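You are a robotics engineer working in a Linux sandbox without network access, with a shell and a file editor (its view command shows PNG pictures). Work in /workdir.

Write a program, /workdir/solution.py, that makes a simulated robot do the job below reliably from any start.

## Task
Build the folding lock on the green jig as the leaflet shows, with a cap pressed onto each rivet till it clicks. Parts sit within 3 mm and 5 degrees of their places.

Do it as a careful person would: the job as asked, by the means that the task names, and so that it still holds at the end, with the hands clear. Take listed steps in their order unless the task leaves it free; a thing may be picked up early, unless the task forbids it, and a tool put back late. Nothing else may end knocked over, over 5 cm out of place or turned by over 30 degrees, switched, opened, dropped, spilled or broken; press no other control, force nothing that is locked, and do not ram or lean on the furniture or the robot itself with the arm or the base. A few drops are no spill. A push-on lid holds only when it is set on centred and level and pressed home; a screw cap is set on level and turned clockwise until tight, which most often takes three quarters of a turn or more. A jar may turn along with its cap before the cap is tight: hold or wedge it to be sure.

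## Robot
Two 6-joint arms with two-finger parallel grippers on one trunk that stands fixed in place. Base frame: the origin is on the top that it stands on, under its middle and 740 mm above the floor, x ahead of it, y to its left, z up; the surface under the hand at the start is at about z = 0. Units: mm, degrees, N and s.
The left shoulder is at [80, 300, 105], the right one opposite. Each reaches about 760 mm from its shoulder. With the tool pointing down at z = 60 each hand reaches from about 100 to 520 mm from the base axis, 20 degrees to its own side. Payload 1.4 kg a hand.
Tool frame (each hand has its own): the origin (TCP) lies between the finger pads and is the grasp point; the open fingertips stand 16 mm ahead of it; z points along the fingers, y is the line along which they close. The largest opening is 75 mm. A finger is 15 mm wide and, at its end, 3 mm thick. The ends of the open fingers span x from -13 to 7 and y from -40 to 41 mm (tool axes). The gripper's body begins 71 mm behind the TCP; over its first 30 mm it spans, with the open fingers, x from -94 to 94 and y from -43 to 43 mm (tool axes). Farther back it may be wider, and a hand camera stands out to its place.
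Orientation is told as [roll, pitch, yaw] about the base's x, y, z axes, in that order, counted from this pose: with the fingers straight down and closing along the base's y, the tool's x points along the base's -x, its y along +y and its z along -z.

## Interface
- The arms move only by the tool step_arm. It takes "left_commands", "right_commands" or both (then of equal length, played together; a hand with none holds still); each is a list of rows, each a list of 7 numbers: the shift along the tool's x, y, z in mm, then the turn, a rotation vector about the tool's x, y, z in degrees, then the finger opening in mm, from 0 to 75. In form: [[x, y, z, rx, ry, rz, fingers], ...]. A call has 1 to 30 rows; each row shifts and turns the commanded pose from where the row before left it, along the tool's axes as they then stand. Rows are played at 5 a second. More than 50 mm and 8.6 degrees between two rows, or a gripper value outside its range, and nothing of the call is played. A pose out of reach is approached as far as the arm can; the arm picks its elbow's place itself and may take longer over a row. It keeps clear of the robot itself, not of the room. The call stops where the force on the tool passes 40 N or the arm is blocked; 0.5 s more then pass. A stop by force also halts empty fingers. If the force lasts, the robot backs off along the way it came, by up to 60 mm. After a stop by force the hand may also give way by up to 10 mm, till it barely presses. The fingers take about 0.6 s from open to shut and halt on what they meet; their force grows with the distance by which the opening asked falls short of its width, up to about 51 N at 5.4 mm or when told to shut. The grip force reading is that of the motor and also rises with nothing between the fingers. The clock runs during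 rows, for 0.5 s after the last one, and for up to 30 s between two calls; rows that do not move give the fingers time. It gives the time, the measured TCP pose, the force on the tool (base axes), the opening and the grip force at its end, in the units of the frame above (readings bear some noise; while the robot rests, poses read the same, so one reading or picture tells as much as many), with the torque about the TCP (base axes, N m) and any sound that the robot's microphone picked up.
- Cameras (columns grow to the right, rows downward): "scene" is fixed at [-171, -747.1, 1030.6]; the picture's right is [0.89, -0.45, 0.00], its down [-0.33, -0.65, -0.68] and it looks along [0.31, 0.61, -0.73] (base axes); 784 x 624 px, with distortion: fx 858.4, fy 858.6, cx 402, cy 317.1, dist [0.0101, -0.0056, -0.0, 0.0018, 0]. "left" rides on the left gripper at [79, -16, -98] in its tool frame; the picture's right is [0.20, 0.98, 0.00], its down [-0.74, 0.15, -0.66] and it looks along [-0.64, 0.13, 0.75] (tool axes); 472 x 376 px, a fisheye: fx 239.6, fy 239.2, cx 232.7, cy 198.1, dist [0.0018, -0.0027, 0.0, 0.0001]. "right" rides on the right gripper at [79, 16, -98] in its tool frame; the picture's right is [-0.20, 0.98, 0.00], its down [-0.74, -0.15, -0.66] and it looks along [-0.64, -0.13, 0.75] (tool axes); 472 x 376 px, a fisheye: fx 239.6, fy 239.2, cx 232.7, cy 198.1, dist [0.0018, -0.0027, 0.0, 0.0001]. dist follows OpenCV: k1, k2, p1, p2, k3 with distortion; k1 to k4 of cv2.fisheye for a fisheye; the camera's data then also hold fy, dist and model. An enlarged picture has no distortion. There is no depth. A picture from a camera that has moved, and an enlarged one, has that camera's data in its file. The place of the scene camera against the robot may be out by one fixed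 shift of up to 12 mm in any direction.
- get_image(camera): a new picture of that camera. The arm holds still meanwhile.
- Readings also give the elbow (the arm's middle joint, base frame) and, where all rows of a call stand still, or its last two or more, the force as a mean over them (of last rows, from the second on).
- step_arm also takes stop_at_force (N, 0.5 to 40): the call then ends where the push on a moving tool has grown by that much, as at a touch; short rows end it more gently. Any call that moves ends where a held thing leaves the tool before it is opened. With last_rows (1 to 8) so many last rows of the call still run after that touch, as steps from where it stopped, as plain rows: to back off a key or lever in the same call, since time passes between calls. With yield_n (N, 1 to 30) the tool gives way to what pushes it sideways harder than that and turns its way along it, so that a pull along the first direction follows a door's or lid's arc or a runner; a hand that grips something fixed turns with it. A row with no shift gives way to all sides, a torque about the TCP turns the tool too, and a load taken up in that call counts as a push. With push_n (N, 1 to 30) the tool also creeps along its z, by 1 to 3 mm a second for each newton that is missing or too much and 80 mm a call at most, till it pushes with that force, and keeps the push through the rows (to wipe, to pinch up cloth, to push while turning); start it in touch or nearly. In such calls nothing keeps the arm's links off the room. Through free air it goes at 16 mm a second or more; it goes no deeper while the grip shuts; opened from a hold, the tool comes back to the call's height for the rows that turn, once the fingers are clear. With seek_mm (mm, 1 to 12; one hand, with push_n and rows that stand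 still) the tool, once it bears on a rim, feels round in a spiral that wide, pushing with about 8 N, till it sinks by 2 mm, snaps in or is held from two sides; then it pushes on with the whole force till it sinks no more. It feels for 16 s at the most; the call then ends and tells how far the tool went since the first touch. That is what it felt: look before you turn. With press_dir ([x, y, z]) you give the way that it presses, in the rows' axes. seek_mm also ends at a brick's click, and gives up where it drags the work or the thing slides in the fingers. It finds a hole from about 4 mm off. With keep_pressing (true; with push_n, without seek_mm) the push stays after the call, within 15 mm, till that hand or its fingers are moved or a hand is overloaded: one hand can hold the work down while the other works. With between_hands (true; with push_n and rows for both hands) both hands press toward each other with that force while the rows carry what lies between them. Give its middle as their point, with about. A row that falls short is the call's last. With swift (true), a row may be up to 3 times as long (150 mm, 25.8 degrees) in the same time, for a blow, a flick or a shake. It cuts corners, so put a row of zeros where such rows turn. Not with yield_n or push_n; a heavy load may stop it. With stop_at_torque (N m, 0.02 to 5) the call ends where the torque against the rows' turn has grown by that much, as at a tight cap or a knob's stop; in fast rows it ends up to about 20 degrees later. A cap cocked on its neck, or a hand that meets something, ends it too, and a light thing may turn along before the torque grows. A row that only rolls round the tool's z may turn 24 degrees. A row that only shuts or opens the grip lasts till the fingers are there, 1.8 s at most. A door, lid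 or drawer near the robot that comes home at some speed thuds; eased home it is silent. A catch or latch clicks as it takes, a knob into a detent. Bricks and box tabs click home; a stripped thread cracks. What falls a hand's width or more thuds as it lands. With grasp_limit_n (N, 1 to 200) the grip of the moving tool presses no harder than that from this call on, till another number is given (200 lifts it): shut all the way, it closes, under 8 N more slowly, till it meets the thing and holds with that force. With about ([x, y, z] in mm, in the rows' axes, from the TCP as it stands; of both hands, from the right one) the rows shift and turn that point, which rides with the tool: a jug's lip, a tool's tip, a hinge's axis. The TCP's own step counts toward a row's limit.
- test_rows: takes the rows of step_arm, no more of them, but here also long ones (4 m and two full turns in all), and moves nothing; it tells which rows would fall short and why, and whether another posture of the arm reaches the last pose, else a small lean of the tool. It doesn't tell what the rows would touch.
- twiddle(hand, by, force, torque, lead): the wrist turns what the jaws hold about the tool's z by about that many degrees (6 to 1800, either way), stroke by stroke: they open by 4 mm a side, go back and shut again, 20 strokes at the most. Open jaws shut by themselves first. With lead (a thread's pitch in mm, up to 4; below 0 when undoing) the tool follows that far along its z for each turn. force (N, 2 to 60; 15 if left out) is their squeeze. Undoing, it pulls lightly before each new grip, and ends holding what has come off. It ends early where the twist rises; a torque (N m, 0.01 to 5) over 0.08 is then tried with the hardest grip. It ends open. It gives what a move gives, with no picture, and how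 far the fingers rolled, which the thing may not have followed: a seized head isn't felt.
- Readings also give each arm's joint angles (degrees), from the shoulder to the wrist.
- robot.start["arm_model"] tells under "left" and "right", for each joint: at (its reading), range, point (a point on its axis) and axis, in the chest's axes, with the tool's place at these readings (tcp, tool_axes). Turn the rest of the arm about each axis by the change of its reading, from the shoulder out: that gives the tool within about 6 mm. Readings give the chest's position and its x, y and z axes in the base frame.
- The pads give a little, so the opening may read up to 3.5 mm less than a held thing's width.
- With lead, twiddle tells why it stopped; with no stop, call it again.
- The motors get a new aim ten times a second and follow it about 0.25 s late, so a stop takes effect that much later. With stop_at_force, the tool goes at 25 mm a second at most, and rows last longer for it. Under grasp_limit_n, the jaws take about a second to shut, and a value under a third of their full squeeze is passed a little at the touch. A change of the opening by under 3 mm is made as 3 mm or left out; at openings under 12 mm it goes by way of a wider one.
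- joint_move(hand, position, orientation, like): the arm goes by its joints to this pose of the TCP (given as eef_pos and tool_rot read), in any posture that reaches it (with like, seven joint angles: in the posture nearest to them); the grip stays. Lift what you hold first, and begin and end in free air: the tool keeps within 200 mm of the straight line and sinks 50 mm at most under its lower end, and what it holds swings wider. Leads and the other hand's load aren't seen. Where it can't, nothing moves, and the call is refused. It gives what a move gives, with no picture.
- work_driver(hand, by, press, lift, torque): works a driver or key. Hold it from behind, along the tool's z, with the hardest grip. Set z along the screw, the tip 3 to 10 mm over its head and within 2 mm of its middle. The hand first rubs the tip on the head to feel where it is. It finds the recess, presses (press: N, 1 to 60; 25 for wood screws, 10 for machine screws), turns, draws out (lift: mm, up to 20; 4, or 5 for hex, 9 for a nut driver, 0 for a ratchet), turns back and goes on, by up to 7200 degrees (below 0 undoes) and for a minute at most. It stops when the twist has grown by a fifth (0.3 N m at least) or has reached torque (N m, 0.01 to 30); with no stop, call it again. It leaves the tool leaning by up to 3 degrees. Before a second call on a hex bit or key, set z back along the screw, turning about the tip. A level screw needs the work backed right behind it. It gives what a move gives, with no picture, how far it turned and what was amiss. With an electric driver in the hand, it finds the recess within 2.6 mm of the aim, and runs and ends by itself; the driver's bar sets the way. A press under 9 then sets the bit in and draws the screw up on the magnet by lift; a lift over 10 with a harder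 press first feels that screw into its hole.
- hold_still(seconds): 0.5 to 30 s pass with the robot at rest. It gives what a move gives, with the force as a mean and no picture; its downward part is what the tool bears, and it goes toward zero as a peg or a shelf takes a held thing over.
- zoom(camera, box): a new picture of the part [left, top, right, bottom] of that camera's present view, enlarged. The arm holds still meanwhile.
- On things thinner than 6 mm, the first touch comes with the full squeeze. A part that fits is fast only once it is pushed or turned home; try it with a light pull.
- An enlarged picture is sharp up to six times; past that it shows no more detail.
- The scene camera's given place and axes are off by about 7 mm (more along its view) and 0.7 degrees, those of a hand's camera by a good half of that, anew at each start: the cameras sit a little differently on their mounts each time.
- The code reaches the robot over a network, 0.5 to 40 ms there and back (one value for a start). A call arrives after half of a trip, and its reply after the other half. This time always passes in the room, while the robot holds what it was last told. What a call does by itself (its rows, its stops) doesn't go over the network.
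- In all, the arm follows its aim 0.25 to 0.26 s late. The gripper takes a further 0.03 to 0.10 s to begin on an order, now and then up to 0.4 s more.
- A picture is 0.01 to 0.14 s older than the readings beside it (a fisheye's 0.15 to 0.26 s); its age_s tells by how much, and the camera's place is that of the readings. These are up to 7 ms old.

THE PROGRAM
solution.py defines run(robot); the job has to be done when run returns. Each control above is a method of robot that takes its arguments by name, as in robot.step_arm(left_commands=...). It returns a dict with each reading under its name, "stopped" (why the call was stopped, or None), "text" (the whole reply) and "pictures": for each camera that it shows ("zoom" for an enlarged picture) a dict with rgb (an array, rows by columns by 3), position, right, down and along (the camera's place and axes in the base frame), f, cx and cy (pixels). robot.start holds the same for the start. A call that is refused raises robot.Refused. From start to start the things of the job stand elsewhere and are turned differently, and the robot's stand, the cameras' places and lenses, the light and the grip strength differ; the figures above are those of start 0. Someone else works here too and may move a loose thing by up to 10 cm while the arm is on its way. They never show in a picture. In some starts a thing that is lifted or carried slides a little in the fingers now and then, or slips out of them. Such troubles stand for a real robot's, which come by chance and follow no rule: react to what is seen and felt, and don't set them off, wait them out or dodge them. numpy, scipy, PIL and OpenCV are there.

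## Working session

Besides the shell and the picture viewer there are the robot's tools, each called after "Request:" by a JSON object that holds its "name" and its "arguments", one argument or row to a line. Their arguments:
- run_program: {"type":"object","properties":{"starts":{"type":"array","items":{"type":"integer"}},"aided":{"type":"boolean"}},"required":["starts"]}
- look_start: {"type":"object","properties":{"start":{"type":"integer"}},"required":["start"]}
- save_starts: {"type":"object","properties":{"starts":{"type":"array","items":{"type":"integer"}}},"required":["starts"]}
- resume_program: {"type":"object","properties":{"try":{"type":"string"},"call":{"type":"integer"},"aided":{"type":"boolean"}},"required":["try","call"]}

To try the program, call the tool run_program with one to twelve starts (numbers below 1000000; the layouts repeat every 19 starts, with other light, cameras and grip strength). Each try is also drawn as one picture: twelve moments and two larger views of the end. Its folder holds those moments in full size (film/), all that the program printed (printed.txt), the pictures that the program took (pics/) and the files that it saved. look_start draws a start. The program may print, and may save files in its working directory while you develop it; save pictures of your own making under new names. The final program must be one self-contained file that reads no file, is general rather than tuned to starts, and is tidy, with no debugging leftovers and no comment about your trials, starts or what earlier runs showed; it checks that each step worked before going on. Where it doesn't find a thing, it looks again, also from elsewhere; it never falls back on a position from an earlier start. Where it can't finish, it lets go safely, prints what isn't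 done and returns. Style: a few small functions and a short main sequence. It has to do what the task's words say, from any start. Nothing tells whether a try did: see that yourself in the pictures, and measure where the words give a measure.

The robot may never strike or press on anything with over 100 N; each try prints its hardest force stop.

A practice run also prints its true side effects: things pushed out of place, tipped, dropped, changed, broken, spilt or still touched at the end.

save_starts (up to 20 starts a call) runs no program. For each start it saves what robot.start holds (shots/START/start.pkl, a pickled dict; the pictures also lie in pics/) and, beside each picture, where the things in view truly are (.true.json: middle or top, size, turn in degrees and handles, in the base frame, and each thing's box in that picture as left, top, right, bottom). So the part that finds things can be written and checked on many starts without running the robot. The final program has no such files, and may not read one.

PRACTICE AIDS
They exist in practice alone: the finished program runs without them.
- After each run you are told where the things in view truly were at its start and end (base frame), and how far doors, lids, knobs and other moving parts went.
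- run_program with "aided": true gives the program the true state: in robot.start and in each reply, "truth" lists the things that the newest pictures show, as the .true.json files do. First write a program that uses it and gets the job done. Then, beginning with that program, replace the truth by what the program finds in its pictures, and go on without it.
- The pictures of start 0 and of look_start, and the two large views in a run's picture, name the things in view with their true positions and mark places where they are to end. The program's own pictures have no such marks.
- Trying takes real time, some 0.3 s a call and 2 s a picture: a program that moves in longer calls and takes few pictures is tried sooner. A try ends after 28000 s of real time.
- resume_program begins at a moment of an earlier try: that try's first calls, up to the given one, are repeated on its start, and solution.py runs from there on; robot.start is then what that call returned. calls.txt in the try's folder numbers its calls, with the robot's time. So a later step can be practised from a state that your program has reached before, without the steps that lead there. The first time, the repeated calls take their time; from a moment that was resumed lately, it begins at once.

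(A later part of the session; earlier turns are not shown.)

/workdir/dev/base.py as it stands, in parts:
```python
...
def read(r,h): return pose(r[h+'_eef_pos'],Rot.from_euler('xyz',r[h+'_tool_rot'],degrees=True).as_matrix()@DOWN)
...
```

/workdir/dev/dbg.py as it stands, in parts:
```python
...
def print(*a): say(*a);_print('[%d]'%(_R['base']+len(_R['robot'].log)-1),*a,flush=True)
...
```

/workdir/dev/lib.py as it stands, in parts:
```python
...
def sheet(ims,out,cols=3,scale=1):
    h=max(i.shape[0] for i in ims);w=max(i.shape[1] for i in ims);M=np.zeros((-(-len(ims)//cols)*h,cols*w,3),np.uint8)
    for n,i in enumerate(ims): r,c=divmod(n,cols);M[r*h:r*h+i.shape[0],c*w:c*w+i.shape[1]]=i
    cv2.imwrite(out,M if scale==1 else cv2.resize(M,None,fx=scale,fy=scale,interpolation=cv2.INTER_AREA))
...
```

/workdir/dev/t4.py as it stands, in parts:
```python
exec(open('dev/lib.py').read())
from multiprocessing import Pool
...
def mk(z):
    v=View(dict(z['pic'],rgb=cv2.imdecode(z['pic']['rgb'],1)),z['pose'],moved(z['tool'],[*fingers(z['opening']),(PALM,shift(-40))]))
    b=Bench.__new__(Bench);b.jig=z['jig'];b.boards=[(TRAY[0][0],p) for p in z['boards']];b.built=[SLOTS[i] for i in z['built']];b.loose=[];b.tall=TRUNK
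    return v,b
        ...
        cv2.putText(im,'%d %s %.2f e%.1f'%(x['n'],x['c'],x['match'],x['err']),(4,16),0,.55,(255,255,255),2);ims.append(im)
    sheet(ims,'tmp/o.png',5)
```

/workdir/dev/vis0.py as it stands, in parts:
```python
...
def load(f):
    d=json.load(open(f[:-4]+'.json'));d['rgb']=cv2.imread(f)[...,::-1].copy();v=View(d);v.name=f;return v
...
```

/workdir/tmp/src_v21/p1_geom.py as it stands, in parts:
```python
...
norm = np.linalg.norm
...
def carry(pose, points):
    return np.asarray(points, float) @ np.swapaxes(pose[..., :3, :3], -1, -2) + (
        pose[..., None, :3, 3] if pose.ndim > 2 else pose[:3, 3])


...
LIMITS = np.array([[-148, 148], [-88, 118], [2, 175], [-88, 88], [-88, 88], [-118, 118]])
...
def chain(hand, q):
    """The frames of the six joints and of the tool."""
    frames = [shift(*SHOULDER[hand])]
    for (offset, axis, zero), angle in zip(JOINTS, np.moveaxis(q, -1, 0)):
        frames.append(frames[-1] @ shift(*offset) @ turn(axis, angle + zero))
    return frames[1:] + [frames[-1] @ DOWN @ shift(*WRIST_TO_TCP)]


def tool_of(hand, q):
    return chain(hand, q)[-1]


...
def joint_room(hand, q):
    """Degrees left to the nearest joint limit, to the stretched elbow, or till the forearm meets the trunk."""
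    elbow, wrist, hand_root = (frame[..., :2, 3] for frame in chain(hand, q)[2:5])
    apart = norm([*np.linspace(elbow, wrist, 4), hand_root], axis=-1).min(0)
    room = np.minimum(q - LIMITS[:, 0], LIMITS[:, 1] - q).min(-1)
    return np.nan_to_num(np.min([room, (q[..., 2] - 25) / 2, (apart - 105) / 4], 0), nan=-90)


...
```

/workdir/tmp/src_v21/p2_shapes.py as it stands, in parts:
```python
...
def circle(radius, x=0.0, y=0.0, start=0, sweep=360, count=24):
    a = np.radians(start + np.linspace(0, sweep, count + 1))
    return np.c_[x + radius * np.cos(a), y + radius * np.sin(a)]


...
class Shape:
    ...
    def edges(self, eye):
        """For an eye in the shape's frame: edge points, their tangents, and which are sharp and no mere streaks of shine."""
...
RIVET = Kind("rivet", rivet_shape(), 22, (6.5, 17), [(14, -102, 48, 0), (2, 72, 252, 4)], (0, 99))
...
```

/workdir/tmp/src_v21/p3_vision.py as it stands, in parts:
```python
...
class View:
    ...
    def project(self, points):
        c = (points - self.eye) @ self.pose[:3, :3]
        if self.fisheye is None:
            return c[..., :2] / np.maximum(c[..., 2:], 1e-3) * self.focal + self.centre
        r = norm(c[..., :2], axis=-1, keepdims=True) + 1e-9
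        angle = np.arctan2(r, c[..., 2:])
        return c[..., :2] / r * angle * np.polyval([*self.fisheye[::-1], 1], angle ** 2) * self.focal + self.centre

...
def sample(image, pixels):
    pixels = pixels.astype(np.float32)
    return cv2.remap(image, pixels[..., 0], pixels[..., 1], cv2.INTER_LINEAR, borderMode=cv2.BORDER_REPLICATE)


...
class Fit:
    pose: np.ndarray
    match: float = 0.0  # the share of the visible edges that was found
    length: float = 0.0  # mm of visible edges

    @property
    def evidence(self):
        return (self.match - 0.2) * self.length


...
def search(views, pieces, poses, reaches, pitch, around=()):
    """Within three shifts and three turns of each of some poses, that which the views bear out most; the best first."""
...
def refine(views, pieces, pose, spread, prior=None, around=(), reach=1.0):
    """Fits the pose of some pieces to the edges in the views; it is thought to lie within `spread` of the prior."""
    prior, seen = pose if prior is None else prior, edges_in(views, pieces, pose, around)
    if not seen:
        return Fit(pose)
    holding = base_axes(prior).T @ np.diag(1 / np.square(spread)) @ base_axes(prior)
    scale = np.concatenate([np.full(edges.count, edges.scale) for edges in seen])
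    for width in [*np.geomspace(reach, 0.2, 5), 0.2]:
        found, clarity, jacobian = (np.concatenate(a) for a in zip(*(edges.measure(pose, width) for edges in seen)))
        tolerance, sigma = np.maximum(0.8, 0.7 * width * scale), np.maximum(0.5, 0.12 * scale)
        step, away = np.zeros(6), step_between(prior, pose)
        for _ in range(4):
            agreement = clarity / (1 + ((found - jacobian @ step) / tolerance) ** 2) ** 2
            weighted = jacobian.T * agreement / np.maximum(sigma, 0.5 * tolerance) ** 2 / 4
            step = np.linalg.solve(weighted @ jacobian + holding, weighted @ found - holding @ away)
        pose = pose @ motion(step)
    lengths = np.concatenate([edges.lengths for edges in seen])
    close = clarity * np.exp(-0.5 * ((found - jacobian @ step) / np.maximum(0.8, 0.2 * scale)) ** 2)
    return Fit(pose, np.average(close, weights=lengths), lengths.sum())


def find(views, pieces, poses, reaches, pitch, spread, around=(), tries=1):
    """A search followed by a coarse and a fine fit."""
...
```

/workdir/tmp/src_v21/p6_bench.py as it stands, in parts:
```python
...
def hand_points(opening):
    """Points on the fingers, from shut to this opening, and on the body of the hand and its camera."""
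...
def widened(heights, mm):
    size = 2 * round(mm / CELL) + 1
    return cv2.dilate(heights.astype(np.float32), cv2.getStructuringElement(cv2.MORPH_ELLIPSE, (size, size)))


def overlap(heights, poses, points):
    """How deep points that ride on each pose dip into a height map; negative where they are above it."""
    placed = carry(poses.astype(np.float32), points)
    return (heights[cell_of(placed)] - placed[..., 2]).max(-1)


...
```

Request:
{"name": "run_program", "arguments": {
  "starts": [38],
  "aided": true
}}

```text
start 38: the program ran to its end; ended at 24 s after 900 calls; force stops 0; side effects: none; picture: runs/022_start38/film.png
truly, at the start (base frame, mm): green link jig middle [252.0, 102.0, 19.0], turned 179.0 degrees; steel rivet middle [412.0, -115.0, 22.0], turned 50.0 degrees; steel rivet middle [300.0, -179.0, 22.0], turned 56.0 degrees; steel rivet middle [277.0, -274.0, 22.0], turned -165.0 degrees; steel rivet middle [316.0, -296.0, 22.0], turned -161.0 degrees; steel rivet middle [274.0, -98.0, 14.0], turned 56.0 degrees; steel rivet middle [240.0, -230.0, 22.0], turned 109.0 degrees; black link middle [205.0, 435.0, 21.0], turned -90.0 degrees; black link middle [253.0, 435.0, 21.0], turned -90.0 degrees; black link middle [301.0, 435.0, 21.0], turned -90.0 degrees; black link middle [349.0, 435.0, 21.0], turned -90.0 degrees; black link middle [397.0, 435.0, 21.0], turned -90.0 degrees; black link middle [445.0, 435.0, 21.0], turned -90.0 degrees; orange lock head middle [437.0, -205.0, 24.0], turned -90.0 degrees; orange rivet cap middle [386.0, -186.0, 15.0], turned -14.0 degrees; orange rivet cap middle [221.0, -119.0, 15.0], turned 22.0 degrees
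truly, at the end (base frame, mm): green link jig middle [252.0, 102.0, 19.0], turned 179.0 degrees; steel rivet middle [412.0, -115.0, 22.0], turned 50.0 degrees; steel rivet middle [300.0, -179.0, 22.0], turned 56.0 degrees; steel rivet middle [277.0, -274.0, 22.0], turned -165.0 degrees; steel rivet middle [316.0, -296.0, 22.0], turned -161.0 degrees; steel rivet middle [274.0, -98.0, 14.0], turned 56.0 degrees; steel rivet middle [240.0, -230.0, 22.0], turned 109.0 degrees; black link middle [205.0, 435.0, 21.0], turned -90.0 degrees; black link middle [253.0, 435.0, 21.0], turned -90.0 degrees; black link middle [301.0, 435.0, 21.0], turned -90.0 degrees; black link middle [349.0, 435.0, 21.0], turned -90.0 degrees; black link middle [397.0, 435.0, 21.0], turned -90.0 degrees; black link middle [445.0, 435.0, 21.0], turned -90.0 degrees; orange lock head middle [437.0, -205.0, 24.0], turned -90.0 degrees; orange rivet cap middle [386.0, -186.0, 15.0], turned -14.0 degrees; orange rivet cap middle [221.0, -119.0, 15.0], turned 22.0 degrees
[-41. -83. 158.  69.  13.  20.] right hand would fall short: row 21, 22, 23, 24, 25, 26, 27, 28, 29, 30 (row 21: the arm would meet the robot's body; short by 4.0 mm and 1.0 degrees; no clear posture reaches the last pose from here)
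[ 87.  25. 111.  56. -47.  79.] every row is in reach
[ 91.  17.  92.  63. -39. -81.] every row is in reach
[ 76.  50.  51.  75. -45. -88.] every row is in reach
[ 58.  15.  95.  66.   4. -55.] every row is in reach
[-16. -28. 133.  50.  -9.   6.] every row is in reach
[-51. -12. 140.  55.  16. -52.] every row is in reach
[ 75. -18. 142.  71.  -3.   6.] right hand would fall short: row 25, 26, 27, 28, 29, 30 (row 25: the arm would meet the robot's body; short by 5.0 mm and 1.0 degrees; no clear posture reaches the last pose from here)
[-44. -29. 146.  57.  33.  61.] every row is in reach
[ 91. -14. 131.  27. -15. -16.] every row is in reach
[  26.  -50.  151.   74.   27. -101.] right hand would fall short: row 26, 27, 28, 29, 30 (row 26: the arm would meet the robot's body; short by 5.0 mm and 1.0 degrees; no clear posture reaches the last pose from here)
[ 20. -22. 141.  72.  -5. -63.] right hand would fall short: row 29, 30 (row 29: the arm would meet the robot's body; short by 7.0 mm and 1.0 degrees; no clear posture reaches the last pose from here; it does with the tool turned by [-11.0, 10.0, 0.0] degrees about the base axes)
```

```bash
cd /workdir; export OMP_NUM_THREADS=1 OPENBLAS_NUM_THREADS=1; cat > dev/k1.py <<'EOF'
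exec(open('dev/lib.py').read())
import re,collections
out=pickle.load(open('runs/022_start38/probe.pkl','rb'))
print(collections.Counter(re.sub(r'[-\d.]+','',t.split('(')[-1].split(';')[0])[:60] for _,_,_,t in out))
good,bad=[],[]
for hand,aims,grip,t in out:
    m=re.search(r'\(row (\d+): the arm would meet',t)
    A=aims*([1]*6 if hand=='left' else [-1,1,1,1,-1,-1])
    if m:
        k=int(m.group(1))-1;bad.append(np.r_[A[k],grip]);good+=[np.r_[a,grip] for a in A[max(0,k-5):k]]
    elif 'every row' in t: good+=[np.r_[a,grip] for a in A[-8:]]
good,bad=np.array(good),np.array(bad);print(len(good),len(bad))
pickle.dump((good,bad),open('tmp/probe.pkl','wb'))
import matplotlib
EOF
python3 dev/k1.py 2>&1 | tail -4
cat > dev/k2.py <<'EOF'
exec(open('dev/lib.py').read())
good,bad=pickle.load(open('tmp/probe.pkl','rb'))
def pts(Q):
    F=chain('left',Q[:,:6]);T=F[-1]
    return dict(wrist=F[4][:,:3,3],palm=carry(T,[[0,0,-85]])[:,0],tcp=T[:,:3,3])
G,B=pts(good),pts(bad);ims=[]
for k in G:
    im=np.full((760,500,3),255,np.uint8)
    def px(p): return (int(100+p[0]),int(560-p[1]))
    for p in G[k]: cv2.circle(im,px(p),1,(0,170,0),-1)
    for p in B[k]: cv2.circle(im,px(p),2,(0,0,255),-1)
    for c in((0,0),(60,300)): cv2.circle(im,px(c),60,(0,0,0),1)
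    cv2.putText(im,k,(5,20),0,.7,(0,0,0),2);ims.append(im)
sheet(ims,'tmp/o.png',3)
EOF
python3 dev/k2.py
```

```text
Traceback (most recent call last):
  File "/workdir/dev/k1.py", line 14, in <module>
    import matplotlib
ModuleNotFoundError: No module named 'matplotlib'
```

View /workdir/tmp/o.png

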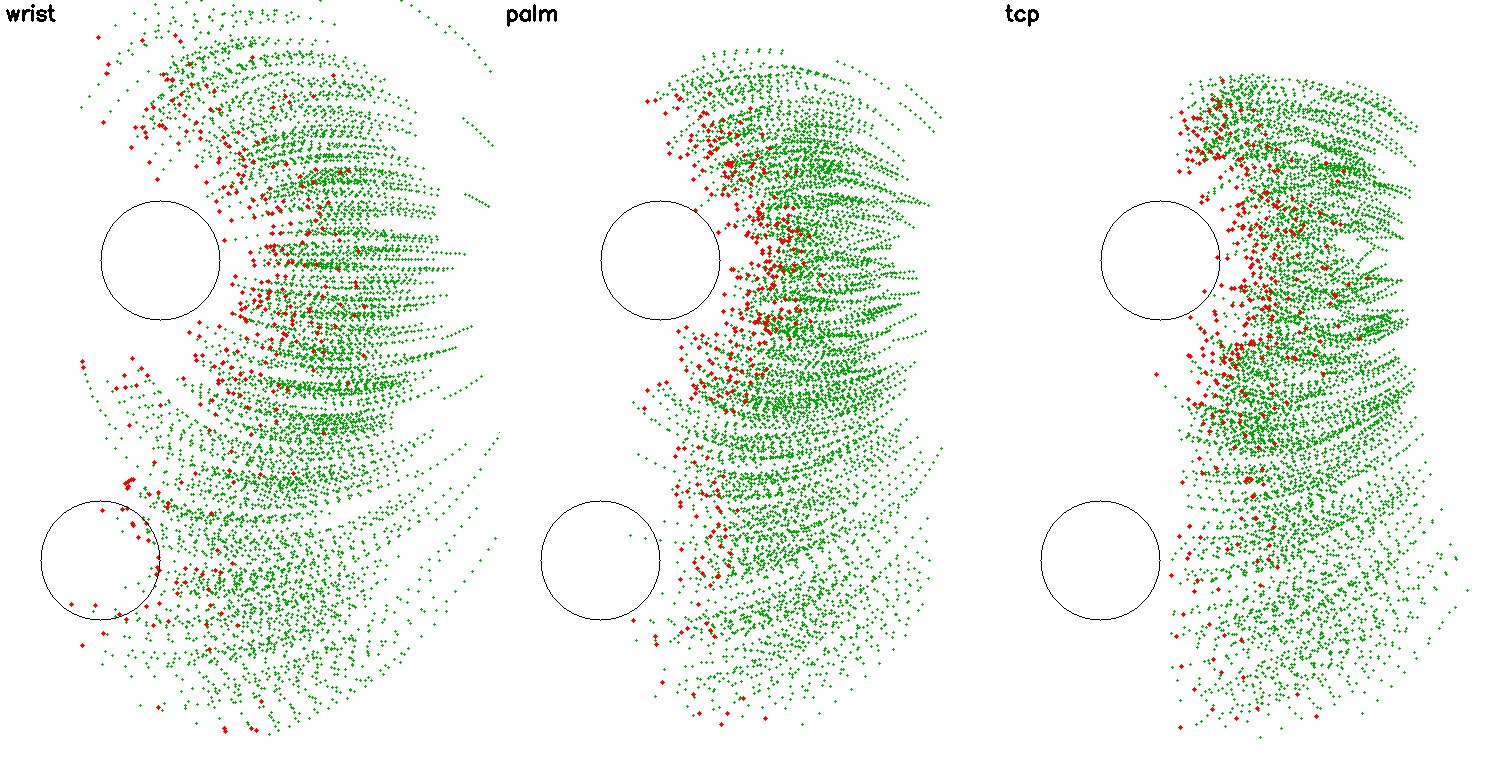

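```bash
cd /workdir; export OMP_NUM_THREADS=1 OPENBLAS_NUM_THREADS=1; cat > dev/k3.py <<'EOF'
exec(open('dev/lib.py').read())
good,bad=pickle.load(open('tmp/probe.pkl','rb'));print(len(good),len(bad))
BODY=np.array([(x,y,z) for x in(-94,0,94) for y in(-43,43) for z in(-71,-101)]+[(0,0,16),(44,0,-166),(110,0,-98)],float)
def feats(Q):
    F=chain('left',Q[:,:6]);T=F[-1];P=carry(T,BODY)
    H=np.array([carry(t,hand_points(g)) for t,g in zip(T,Q[:,6])])
    def axis(P,c): return norm(P[...,:2]-c,axis=-1).min(-1)
    a,b=F[1][:,None,:3,3],F[2][:,None,:3,3];t=np.clip(((P-a)*(b-a)).sum(-1)/264**2,0,1)[...,None]
    upper=norm(P-a-t*(b-a),axis=-1).min(-1)
    fore=np.stack([*np.linspace(F[2][:,:3,3],F[3][:,:3,3],4),F[4][:,:3,3]],1)
    return dict(own=axis(P,[60,300]),upper=upper,mast=axis(P,[0,0]),other=axis(P,[60,-300]),fore=axis(fore,[0,0]),x=P[...,0].min(-1),z=T[:,2,3],own2=axis(H,[60,300]))
G,B=feats(good),feats(bad);T=tool_of('left',bad[:,:6]);TG=tool_of('left',good[:,:6])
for name,sel,selg in (('own',T[:,1,3]>130,TG[:,1,3]>130),('mid',(T[:,1,3]<=130)&(T[:,1,3]>-70),(TG[:,1,3]<=130)&(TG[:,1,3]>-70)),('far',T[:,1,3]<=-70,TG[:,1,3]<=-70)):
    print(name,sel.sum())
    for k in G: print('  ',k,'bad',np.percentile(B[k][sel],[0,10,50,90,97,100]).round(),'good',np.percentile(G[k][selg],[0,1,5,20]).round())
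pickle.dump((G,B),open('tmp/probe2.pkl','wb'))
EOF
python3 dev/k3.py
```

```text
6303 299
own 247
   own bad [  3.  19.  55.  86. 110. 141.] good [ 1. 13. 30. 63.]
   upper bad [  3.  17.  47.  78.  90. 127.] good [ 3. 15. 31. 54.]
   mast bad [ 38. 136. 264. 360. 391. 419.] good [ 43.  82. 129. 201.]
   other bad [308. 405. 523. 639. 679. 720.] good [301. 340. 374. 428.]
   fore bad [ 24. 180. 259. 306. 341. 412.] good [ 42. 121. 178. 242.]
   x bad [-52.  -2.  60. 102. 121. 133.] good [-50. -14.  19.  68.]
   z bad [ 12.  34.  72. 111. 121. 133.] good [10. 16. 26. 47.]
   own2 bad [  2.   9.  41.  78. 103. 135.] good [ 1.  7. 22. 54.]
mid 38
   own bad [100. 138. 194. 249. 279. 299.] good [ 72.  96. 114. 157.]
   upper bad [ 76. 102. 164. 221. 228. 234.] good [ 67.  78.  95. 130.]
   mast bad [ 12.  16.  37.  57.  76. 120.] good [ 2. 19. 41. 78.]
   other bad [182. 204. 258. 321. 336. 364.] good [137. 162. 189. 234.]
   fore bad [ 25.  47.  81. 121. 131. 286.] good [ 22.  56.  85. 129.]
   x bad [-59.  -7.  23.  36.  52.  56.] good [-66. -23.  14.  56.]
   z bad [11. 18. 36. 73. 95. 97.] good [10. 14. 22. 36.]
   own2 bad [ 91. 112. 179. 244. 268. 297.] good [ 32.  73.  99. 141.]
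far 14
   own bad [274. 278. 335. 408. 419. 424.] good [230. 246. 273. 294.]
   upper bad [189. 207. 249. 271. 282. 289.] good [141. 145. 179. 219.]
   mast bad [  7.  16.  50. 129. 138. 142.] good [12. 26. 44. 77.]
   other bad [ 76. 104. 137. 178. 186. 188.] good [ 83.  98. 112. 135.]
   fore bad [  1.  20. 100. 120. 124. 126.] good [ 18.  35.  59. 101.]
   x bad [-47. -31.   5.  49.  66.  71.] good [-55. -35.  -4.  40.]
   z bad [ 13.  17.  61. 101. 105. 106.] good [14. 16. 20. 31.]
   own2 bad [220. 245. 327. 397. 412. 421.] good [176. 201. 228. 256.]
```

```bash
cd /workdir; export OMP_NUM_THREADS=1 OPENBLAS_NUM_THREADS=1; cat > dev/k4.py <<'EOF'
exec(open('dev/lib.py').read())
good,bad=pickle.load(open('tmp/probe.pkl','rb'))
LIMITS[0]=[-100,100]
def ok(Q,maps):
    T=tool_of('left',Q[:,:6]);r=joint_room('left',Q[:,:6])>3
    return r&(overlap(maps,T,hand_points(28))<0)
print(PLAN[0,0])
hard=widened(TRUNK,2)-1e3*(TRUNK==0)
for name,m in [('hard',TRUNK)]+[(f'{r} {x}',np.maximum(TRUNK,400.*((FROM_SHOULDER<r)|(PLAN[...,0]<x)))) for r in(0,90,100,110,125) for x in(0,50,70)]:
    m=widened(m,2)-100;m[m>0]+=100
    b=ok(bad,m);print(name,'bad pass',b.sum(),'good pass %.2f'%ok(good,m).mean())
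    if name in('hard','110 70'): print(np.c_[bad[b],tool_of('left',bad[b][:,:6])[:,:3,3]][:30].round())
EOF
python3 dev/k4.py
```

```text
[  20. -620.]
hard bad pass 21 good pass 0.69
[[  86.   -7.  141.   64.  -26.   61.   28.  176.  410.   51.]
 [ -50.  -38.  142.   67.   -4.   74.   28.  105.  165.   75.]
 [ -58.   22.  125.   76.   -1.    3.    8.  112.  207.   33.]
 [  58.  -21.  145.   66.   10.   96.   75.  138.  401.   23.]
 [ -78.   51.   46.   79.    6.   48.   28.  137. -159.   59.]
 [ -77.   41.   66.   67.  -15.   79.    8.   80. -167.   67.]
 [  89.    5.  143.   63.  -36.   35.    8.  179.  390.   44.]
 [  53.  -30.  148.   61.   25.   91.   28.  117.  426.   27.]
 [  83.  -24.  142.   63.  -20.  -76.    8.   93.  442.   40.]
 [  -8.  -33.  145.   67.  -11.   77.   75.  168.  213.   60.]
 [ -79.   49.   44.   80.   37.   66.   28.  217. -157.   90.]
 [ -33.  -15.  157.   41.  -43.   89.   28.   99.  102.   39.]
 [  80.  -14.  133.   78.  -22. -104.    8.  107.  431.   59.]
 [  86.  -15.  138.   64.  -18.  -76.   28.   82.  448.   33.]
 [  72.  -16.  141.   58.   15.   64.   75.  101.  442.   24.]
 [  47.   22.  125.   77.   18.  -17.   75.   94.  429.   41.]
 [  53.  -28.  138.   77.  -10.  -91.    8.  120.  402.   67.]
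 [ -75.  -27.  145.   58.   -3.  -60.    8.  127.  174.   34.]
 [  92.  -24.  152.   43.   -9.   91.    8.  123.  479.   12.]
 [ -56.  -28.  156.   49.   29.  -86.    8.  231.  257.   33.]
 [ -31.  -22.  143.   70.  -32.  -95.   28.  135.  195.   41.]]
0 0 bad pass 21 good pass 0.69
0 50 bad pass 7 good pass 0.62
0 70 bad pass 2 good pass 0.56
90 0 bad pass 10 good pass 0.59
90 50 bad pass 1 good pass 0.53
90 70 bad pass 0 good pass 0.48
100 0 bad pass 5 good pass 0.53
100 50 bad pass 0 good pass 0.49
100 70 bad pass 0 good pass 0.44
110 0 bad pass 2 good pass 0.48
110 50 bad pass 0 good pass 0.45
110 70 bad pass 0 good pass 0.41
[]
125 0 bad pass 0 good pass 0.40
125 50 bad pass 0 good pass 0.38
125 70 bad pass 0 good pass 0.35
```

```bash
cd /workdir; export OMP_NUM_THREADS=1 OPENBLAS_NUM_THREADS=1; python3 dev/t4.py
```

```text
stand 25 match pct [0.46 0.51 0.54 0.6  0.65 0.7  0.71] ('err', array([0.96, 1.59, 1.84, 2.17]), 'wrong', np.int64(0))
lie 89 match pct [0.27 0.34 0.37 0.45 0.57 0.62 0.71] ('err', array([1.55, 3.89, 6.53, 8.22]), 'wrong', np.int64(9))
cap 20 match pct [0.   0.   0.   0.   0.   0.01 0.27] 
none 110 match pct [0.   0.   0.   0.   0.21 0.28 0.31] 
```

View /workdir/tmp/o.png

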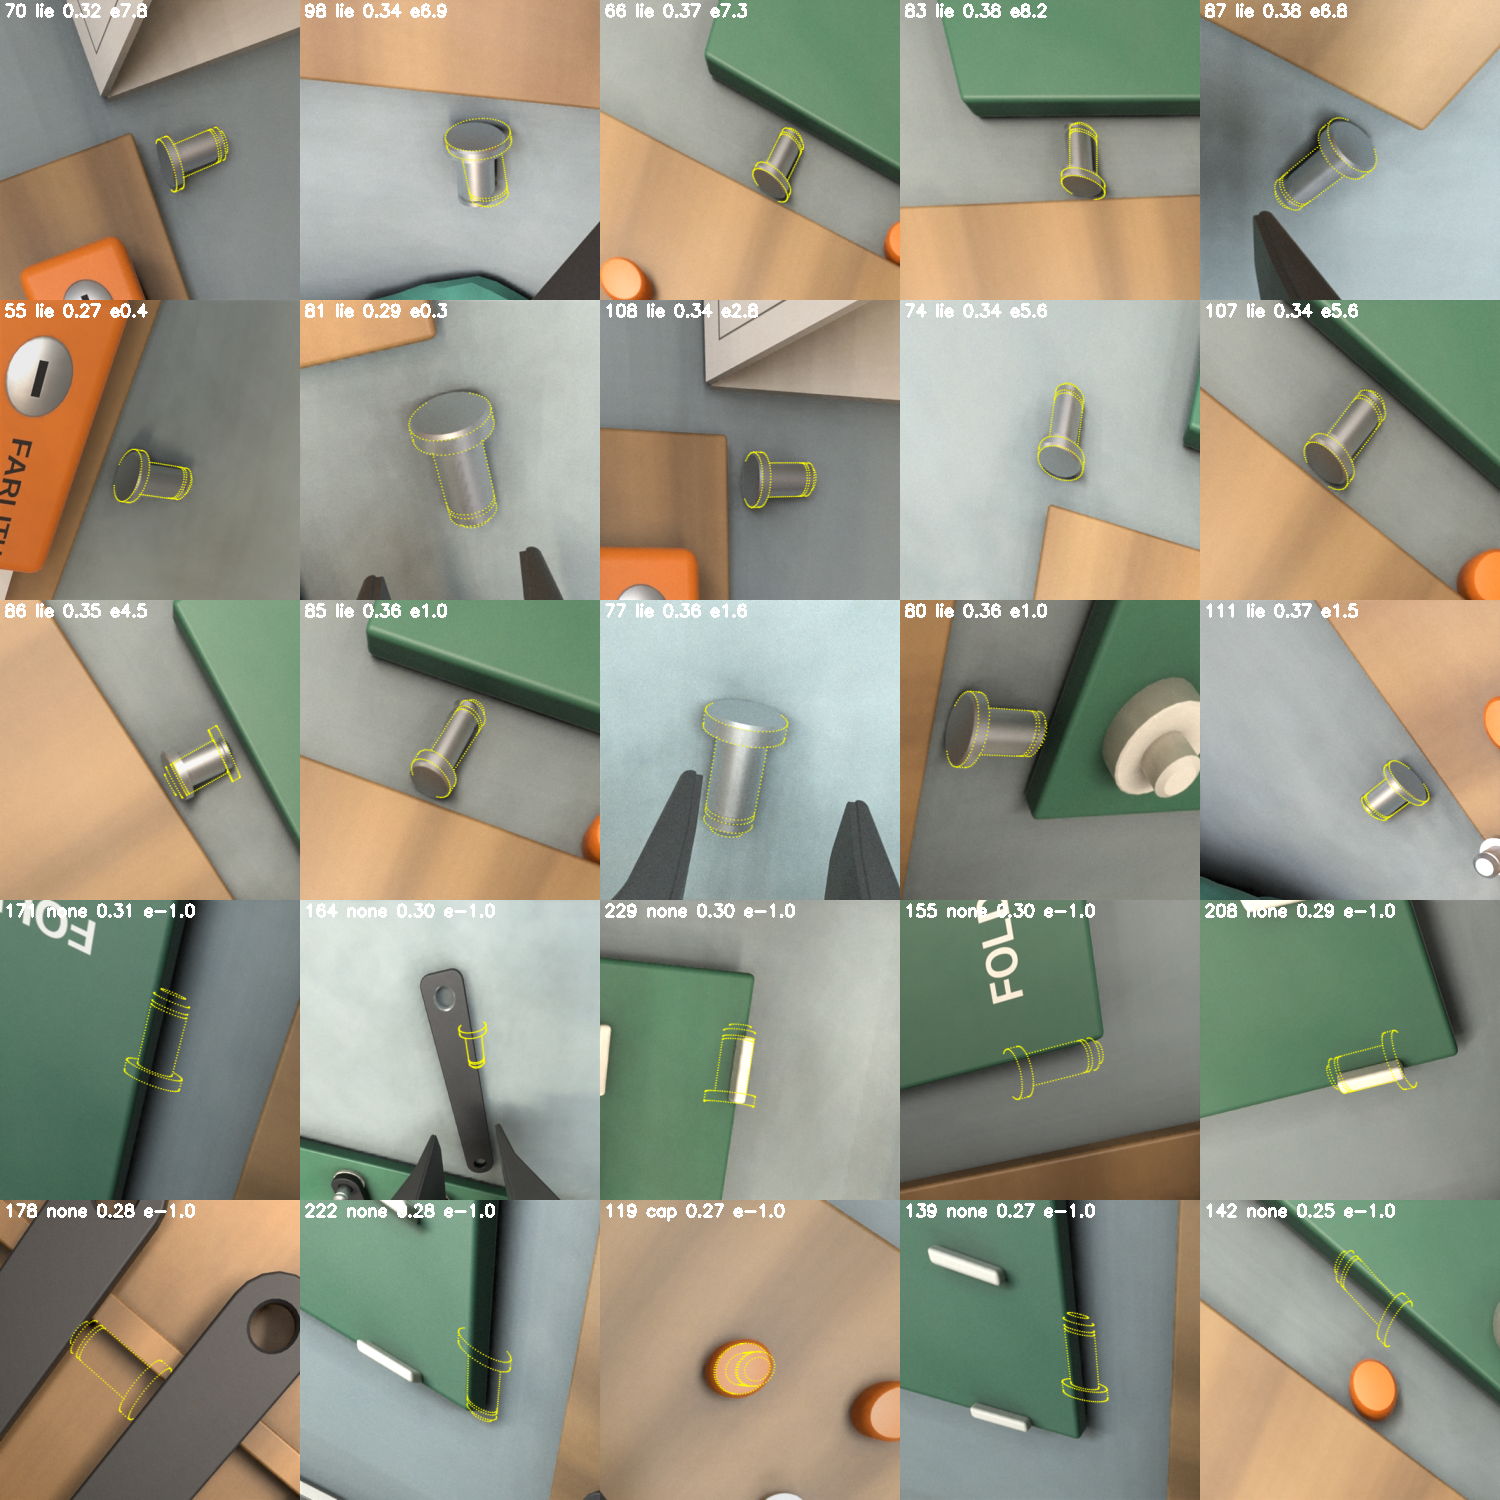

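```bash
cd /workdir; export OMP_NUM_THREADS=1 OPENBLAS_NUM_THREADS=1; python3 - <<'EOF'
import re
p='src/p3_vision.py';s=open(p).read()
s=s.replace("""    lengths = np.concatenate([edges.lengths for edges in seen])
    close = clarity * np.exp(-0.5 * ((found - jacobian @ step) / np.maximum(0.8, 0.2 * scale)) ** 2)
    return Fit(pose, np.average(close, weights=lengths), lengths.sum())
""","""    lengths = np.concatenate([edges.lengths for edges in seen])
    ways = np.concatenate([abs(edges.tangents).argmax(1) for edges in seen])
    close = clarity * np.exp(-0.5 * ((found - jacobian @ step) / np.maximum(0.8, 0.2 * scale)) ** 2)
    shares = np.bincount(ways, close * lengths)[ways] / np.bincount(ways, lengths)[ways]
    return Fit(pose, 1 / np.average(1 / (shares + 0.05), weights=lengths) - 0.05, lengths.sum())
""")
s=s.replace("# the share of the visible edges that was found","# the share of the visible edges that was found, as a harmonic mean over their directions")
s=s.replace("return (self.match - 0.2) * self.length","return (self.match - 0.15) * self.length")
open(p,'w').write(s)
EOF
python3 dev/t4.py
```

```text
stand 25 match pct [0.35 0.39 0.45 0.49 0.59 0.64 0.68] ('err', array([0.96, 1.59, 1.84, 2.17]), 'wrong', np.int64(0))
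lie 89 match pct [0.25 0.31 0.34 0.42 0.56 0.59 0.66] ('err', array([1.55, 3.81, 5.99, 8.22]), 'wrong', np.int64(10))
cap 20 match pct [0.   0.   0.   0.   0.   0.01 0.19] 
none 110 match pct [0.   0.   0.   0.   0.   0.18 0.24] 
```

View /workdir/tmp/o.png

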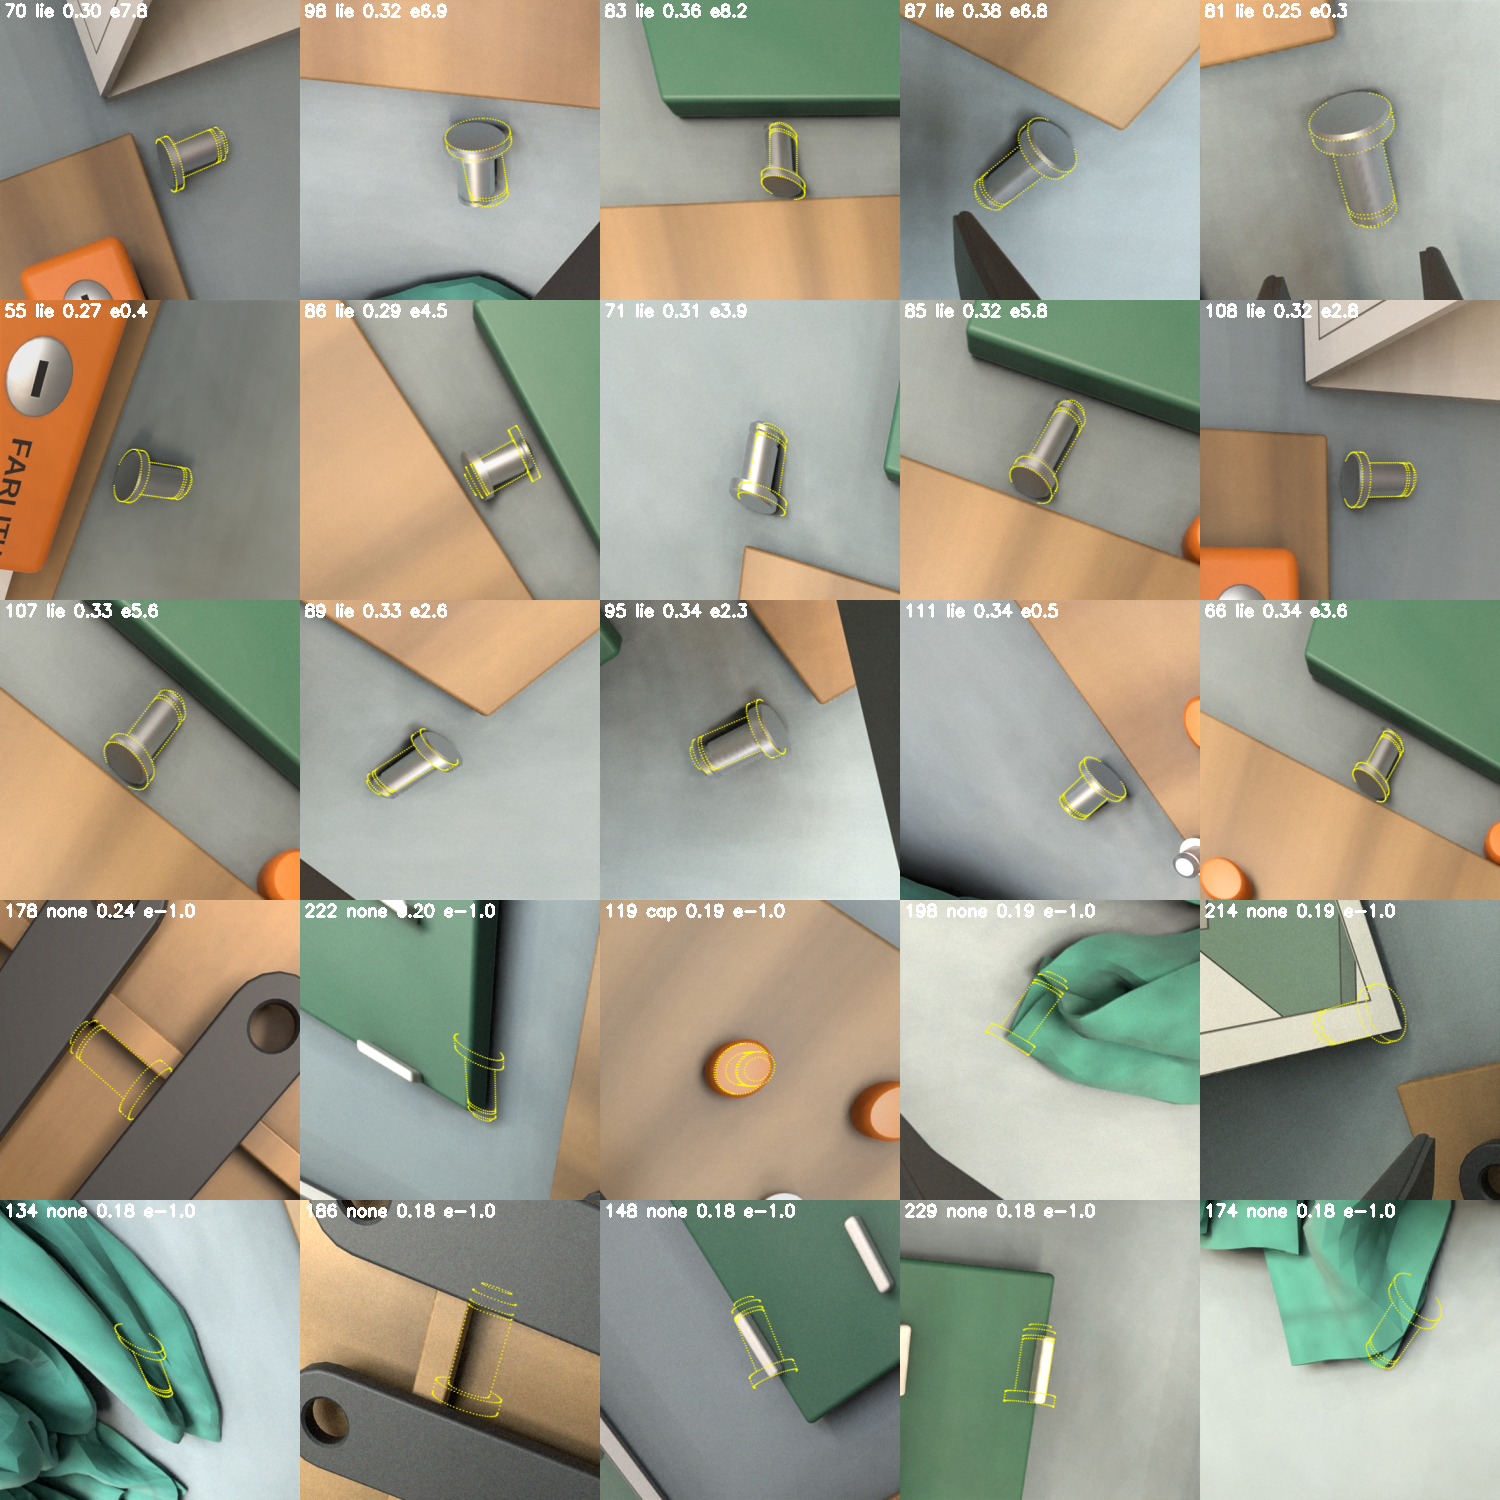

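```bash
cd /workdir; export OMP_NUM_THREADS=1 OPENBLAS_NUM_THREADS=1; cat > dev/t5.py <<'EOF'
__name__='x';exec(open('dev/t4.py').read())
R=pickle.load(open('tmp/t4.pkl','rb'))
for c in N:
    rows=[]
    for x in R:
        if x['c']==c and x['match']>0.15:
            v,b=mk(sel[x['n']]);inside=carry(x['pose'],RIVET.middle+0.8*(RIVET.shape.corners-RIVET.middle))
            l=np.log(sample(v.rgb,v.project(inside)[None])[0]+4.0);ch=np.ptp(l,axis=1);ch2=l[:,1]-l[:,0]
            rows.append([x['match'],*np.percentile(ch,[25,50,75]),*np.percentile(ch2,[50,85]),*np.percentile(l[:,0]-l[:,2],[50,85])])
    rows=np.array(rows);print(c);print(np.percentile(rows,[0,5,50,95,100],axis=0) if c in('stand','lie') else rows[np.argsort(-rows[:,0])])
EOF
python3 dev/t5.py
```

```text
stand
[[ 0.35  0.    0.04  0.07 -0.06 -0.05 -0.05 -0.02]
 [ 0.39  0.01  0.04  0.07 -0.05 -0.03 -0.03  0.01]
 [ 0.49  0.04  0.07  0.12 -0.03  0.    0.07  0.16]
 [ 0.64  0.1   0.13  0.21  0.03  0.09  0.13  0.32]
 [ 0.68  0.12  0.13  0.29  0.05  0.11  0.13  0.39]]
lie
[[ 0.25  0.01  0.03  0.05 -0.07 -0.03 -0.07 -0.02]
 [ 0.31  0.02  0.04  0.06 -0.04  0.   -0.06 -0.01]
 [ 0.42  0.04  0.07  0.09  0.    0.05  0.02  0.08]
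 [ 0.59  0.09  0.11  0.15  0.05  0.1   0.11  0.19]
 [ 0.66  0.12  0.14  0.18  0.05  0.11  0.14  0.23]]
cap
[[ 0.19  0.51  0.54  0.58 -0.28 -0.25  0.54  0.6 ]]
none
[[ 0.24  0.44  0.51  0.55 -0.23 -0.19  0.51  0.56]
 [ 0.2   0.1   0.28  0.37  0.28  0.42 -0.13 -0.07]
 [ 0.19  0.35  0.47  0.49  0.47  0.51 -0.27  0.04]
 [ 0.19  0.1   0.1   0.11 -0.01  0.01  0.1   0.11]
 [ 0.18  0.54  0.58  0.65  0.58  0.69 -0.46 -0.41]
 [ 0.18  0.31  0.43  0.49 -0.16  0.    0.43  0.54]
 [ 0.18  0.07  0.09  0.28  0.06  0.3  -0.06  0.08]
 [ 0.18  0.19  0.21  0.26  0.13  0.27  0.04  0.2 ]
 [ 0.18  0.39  0.5   0.52  0.5   0.54 -0.33 -0.05]
 [ 0.18  0.17  0.18  0.29  0.04  0.3   0.02  0.17]
 [ 0.17  0.1   0.19  0.36  0.19  0.37 -0.12 -0.07]
 [ 0.16  0.03  0.24  0.28  0.24  0.29 -0.09  0.01]
 [ 0.16  0.07  0.36  0.49 -0.14  0.    0.36  0.56]
 [ 0.15  0.21  0.24  0.24  0.24  0.25 -0.09  0.  ]
 [ 0.15  0.43  0.46  0.5   0.46  0.52 -0.28 -0.24]]
```

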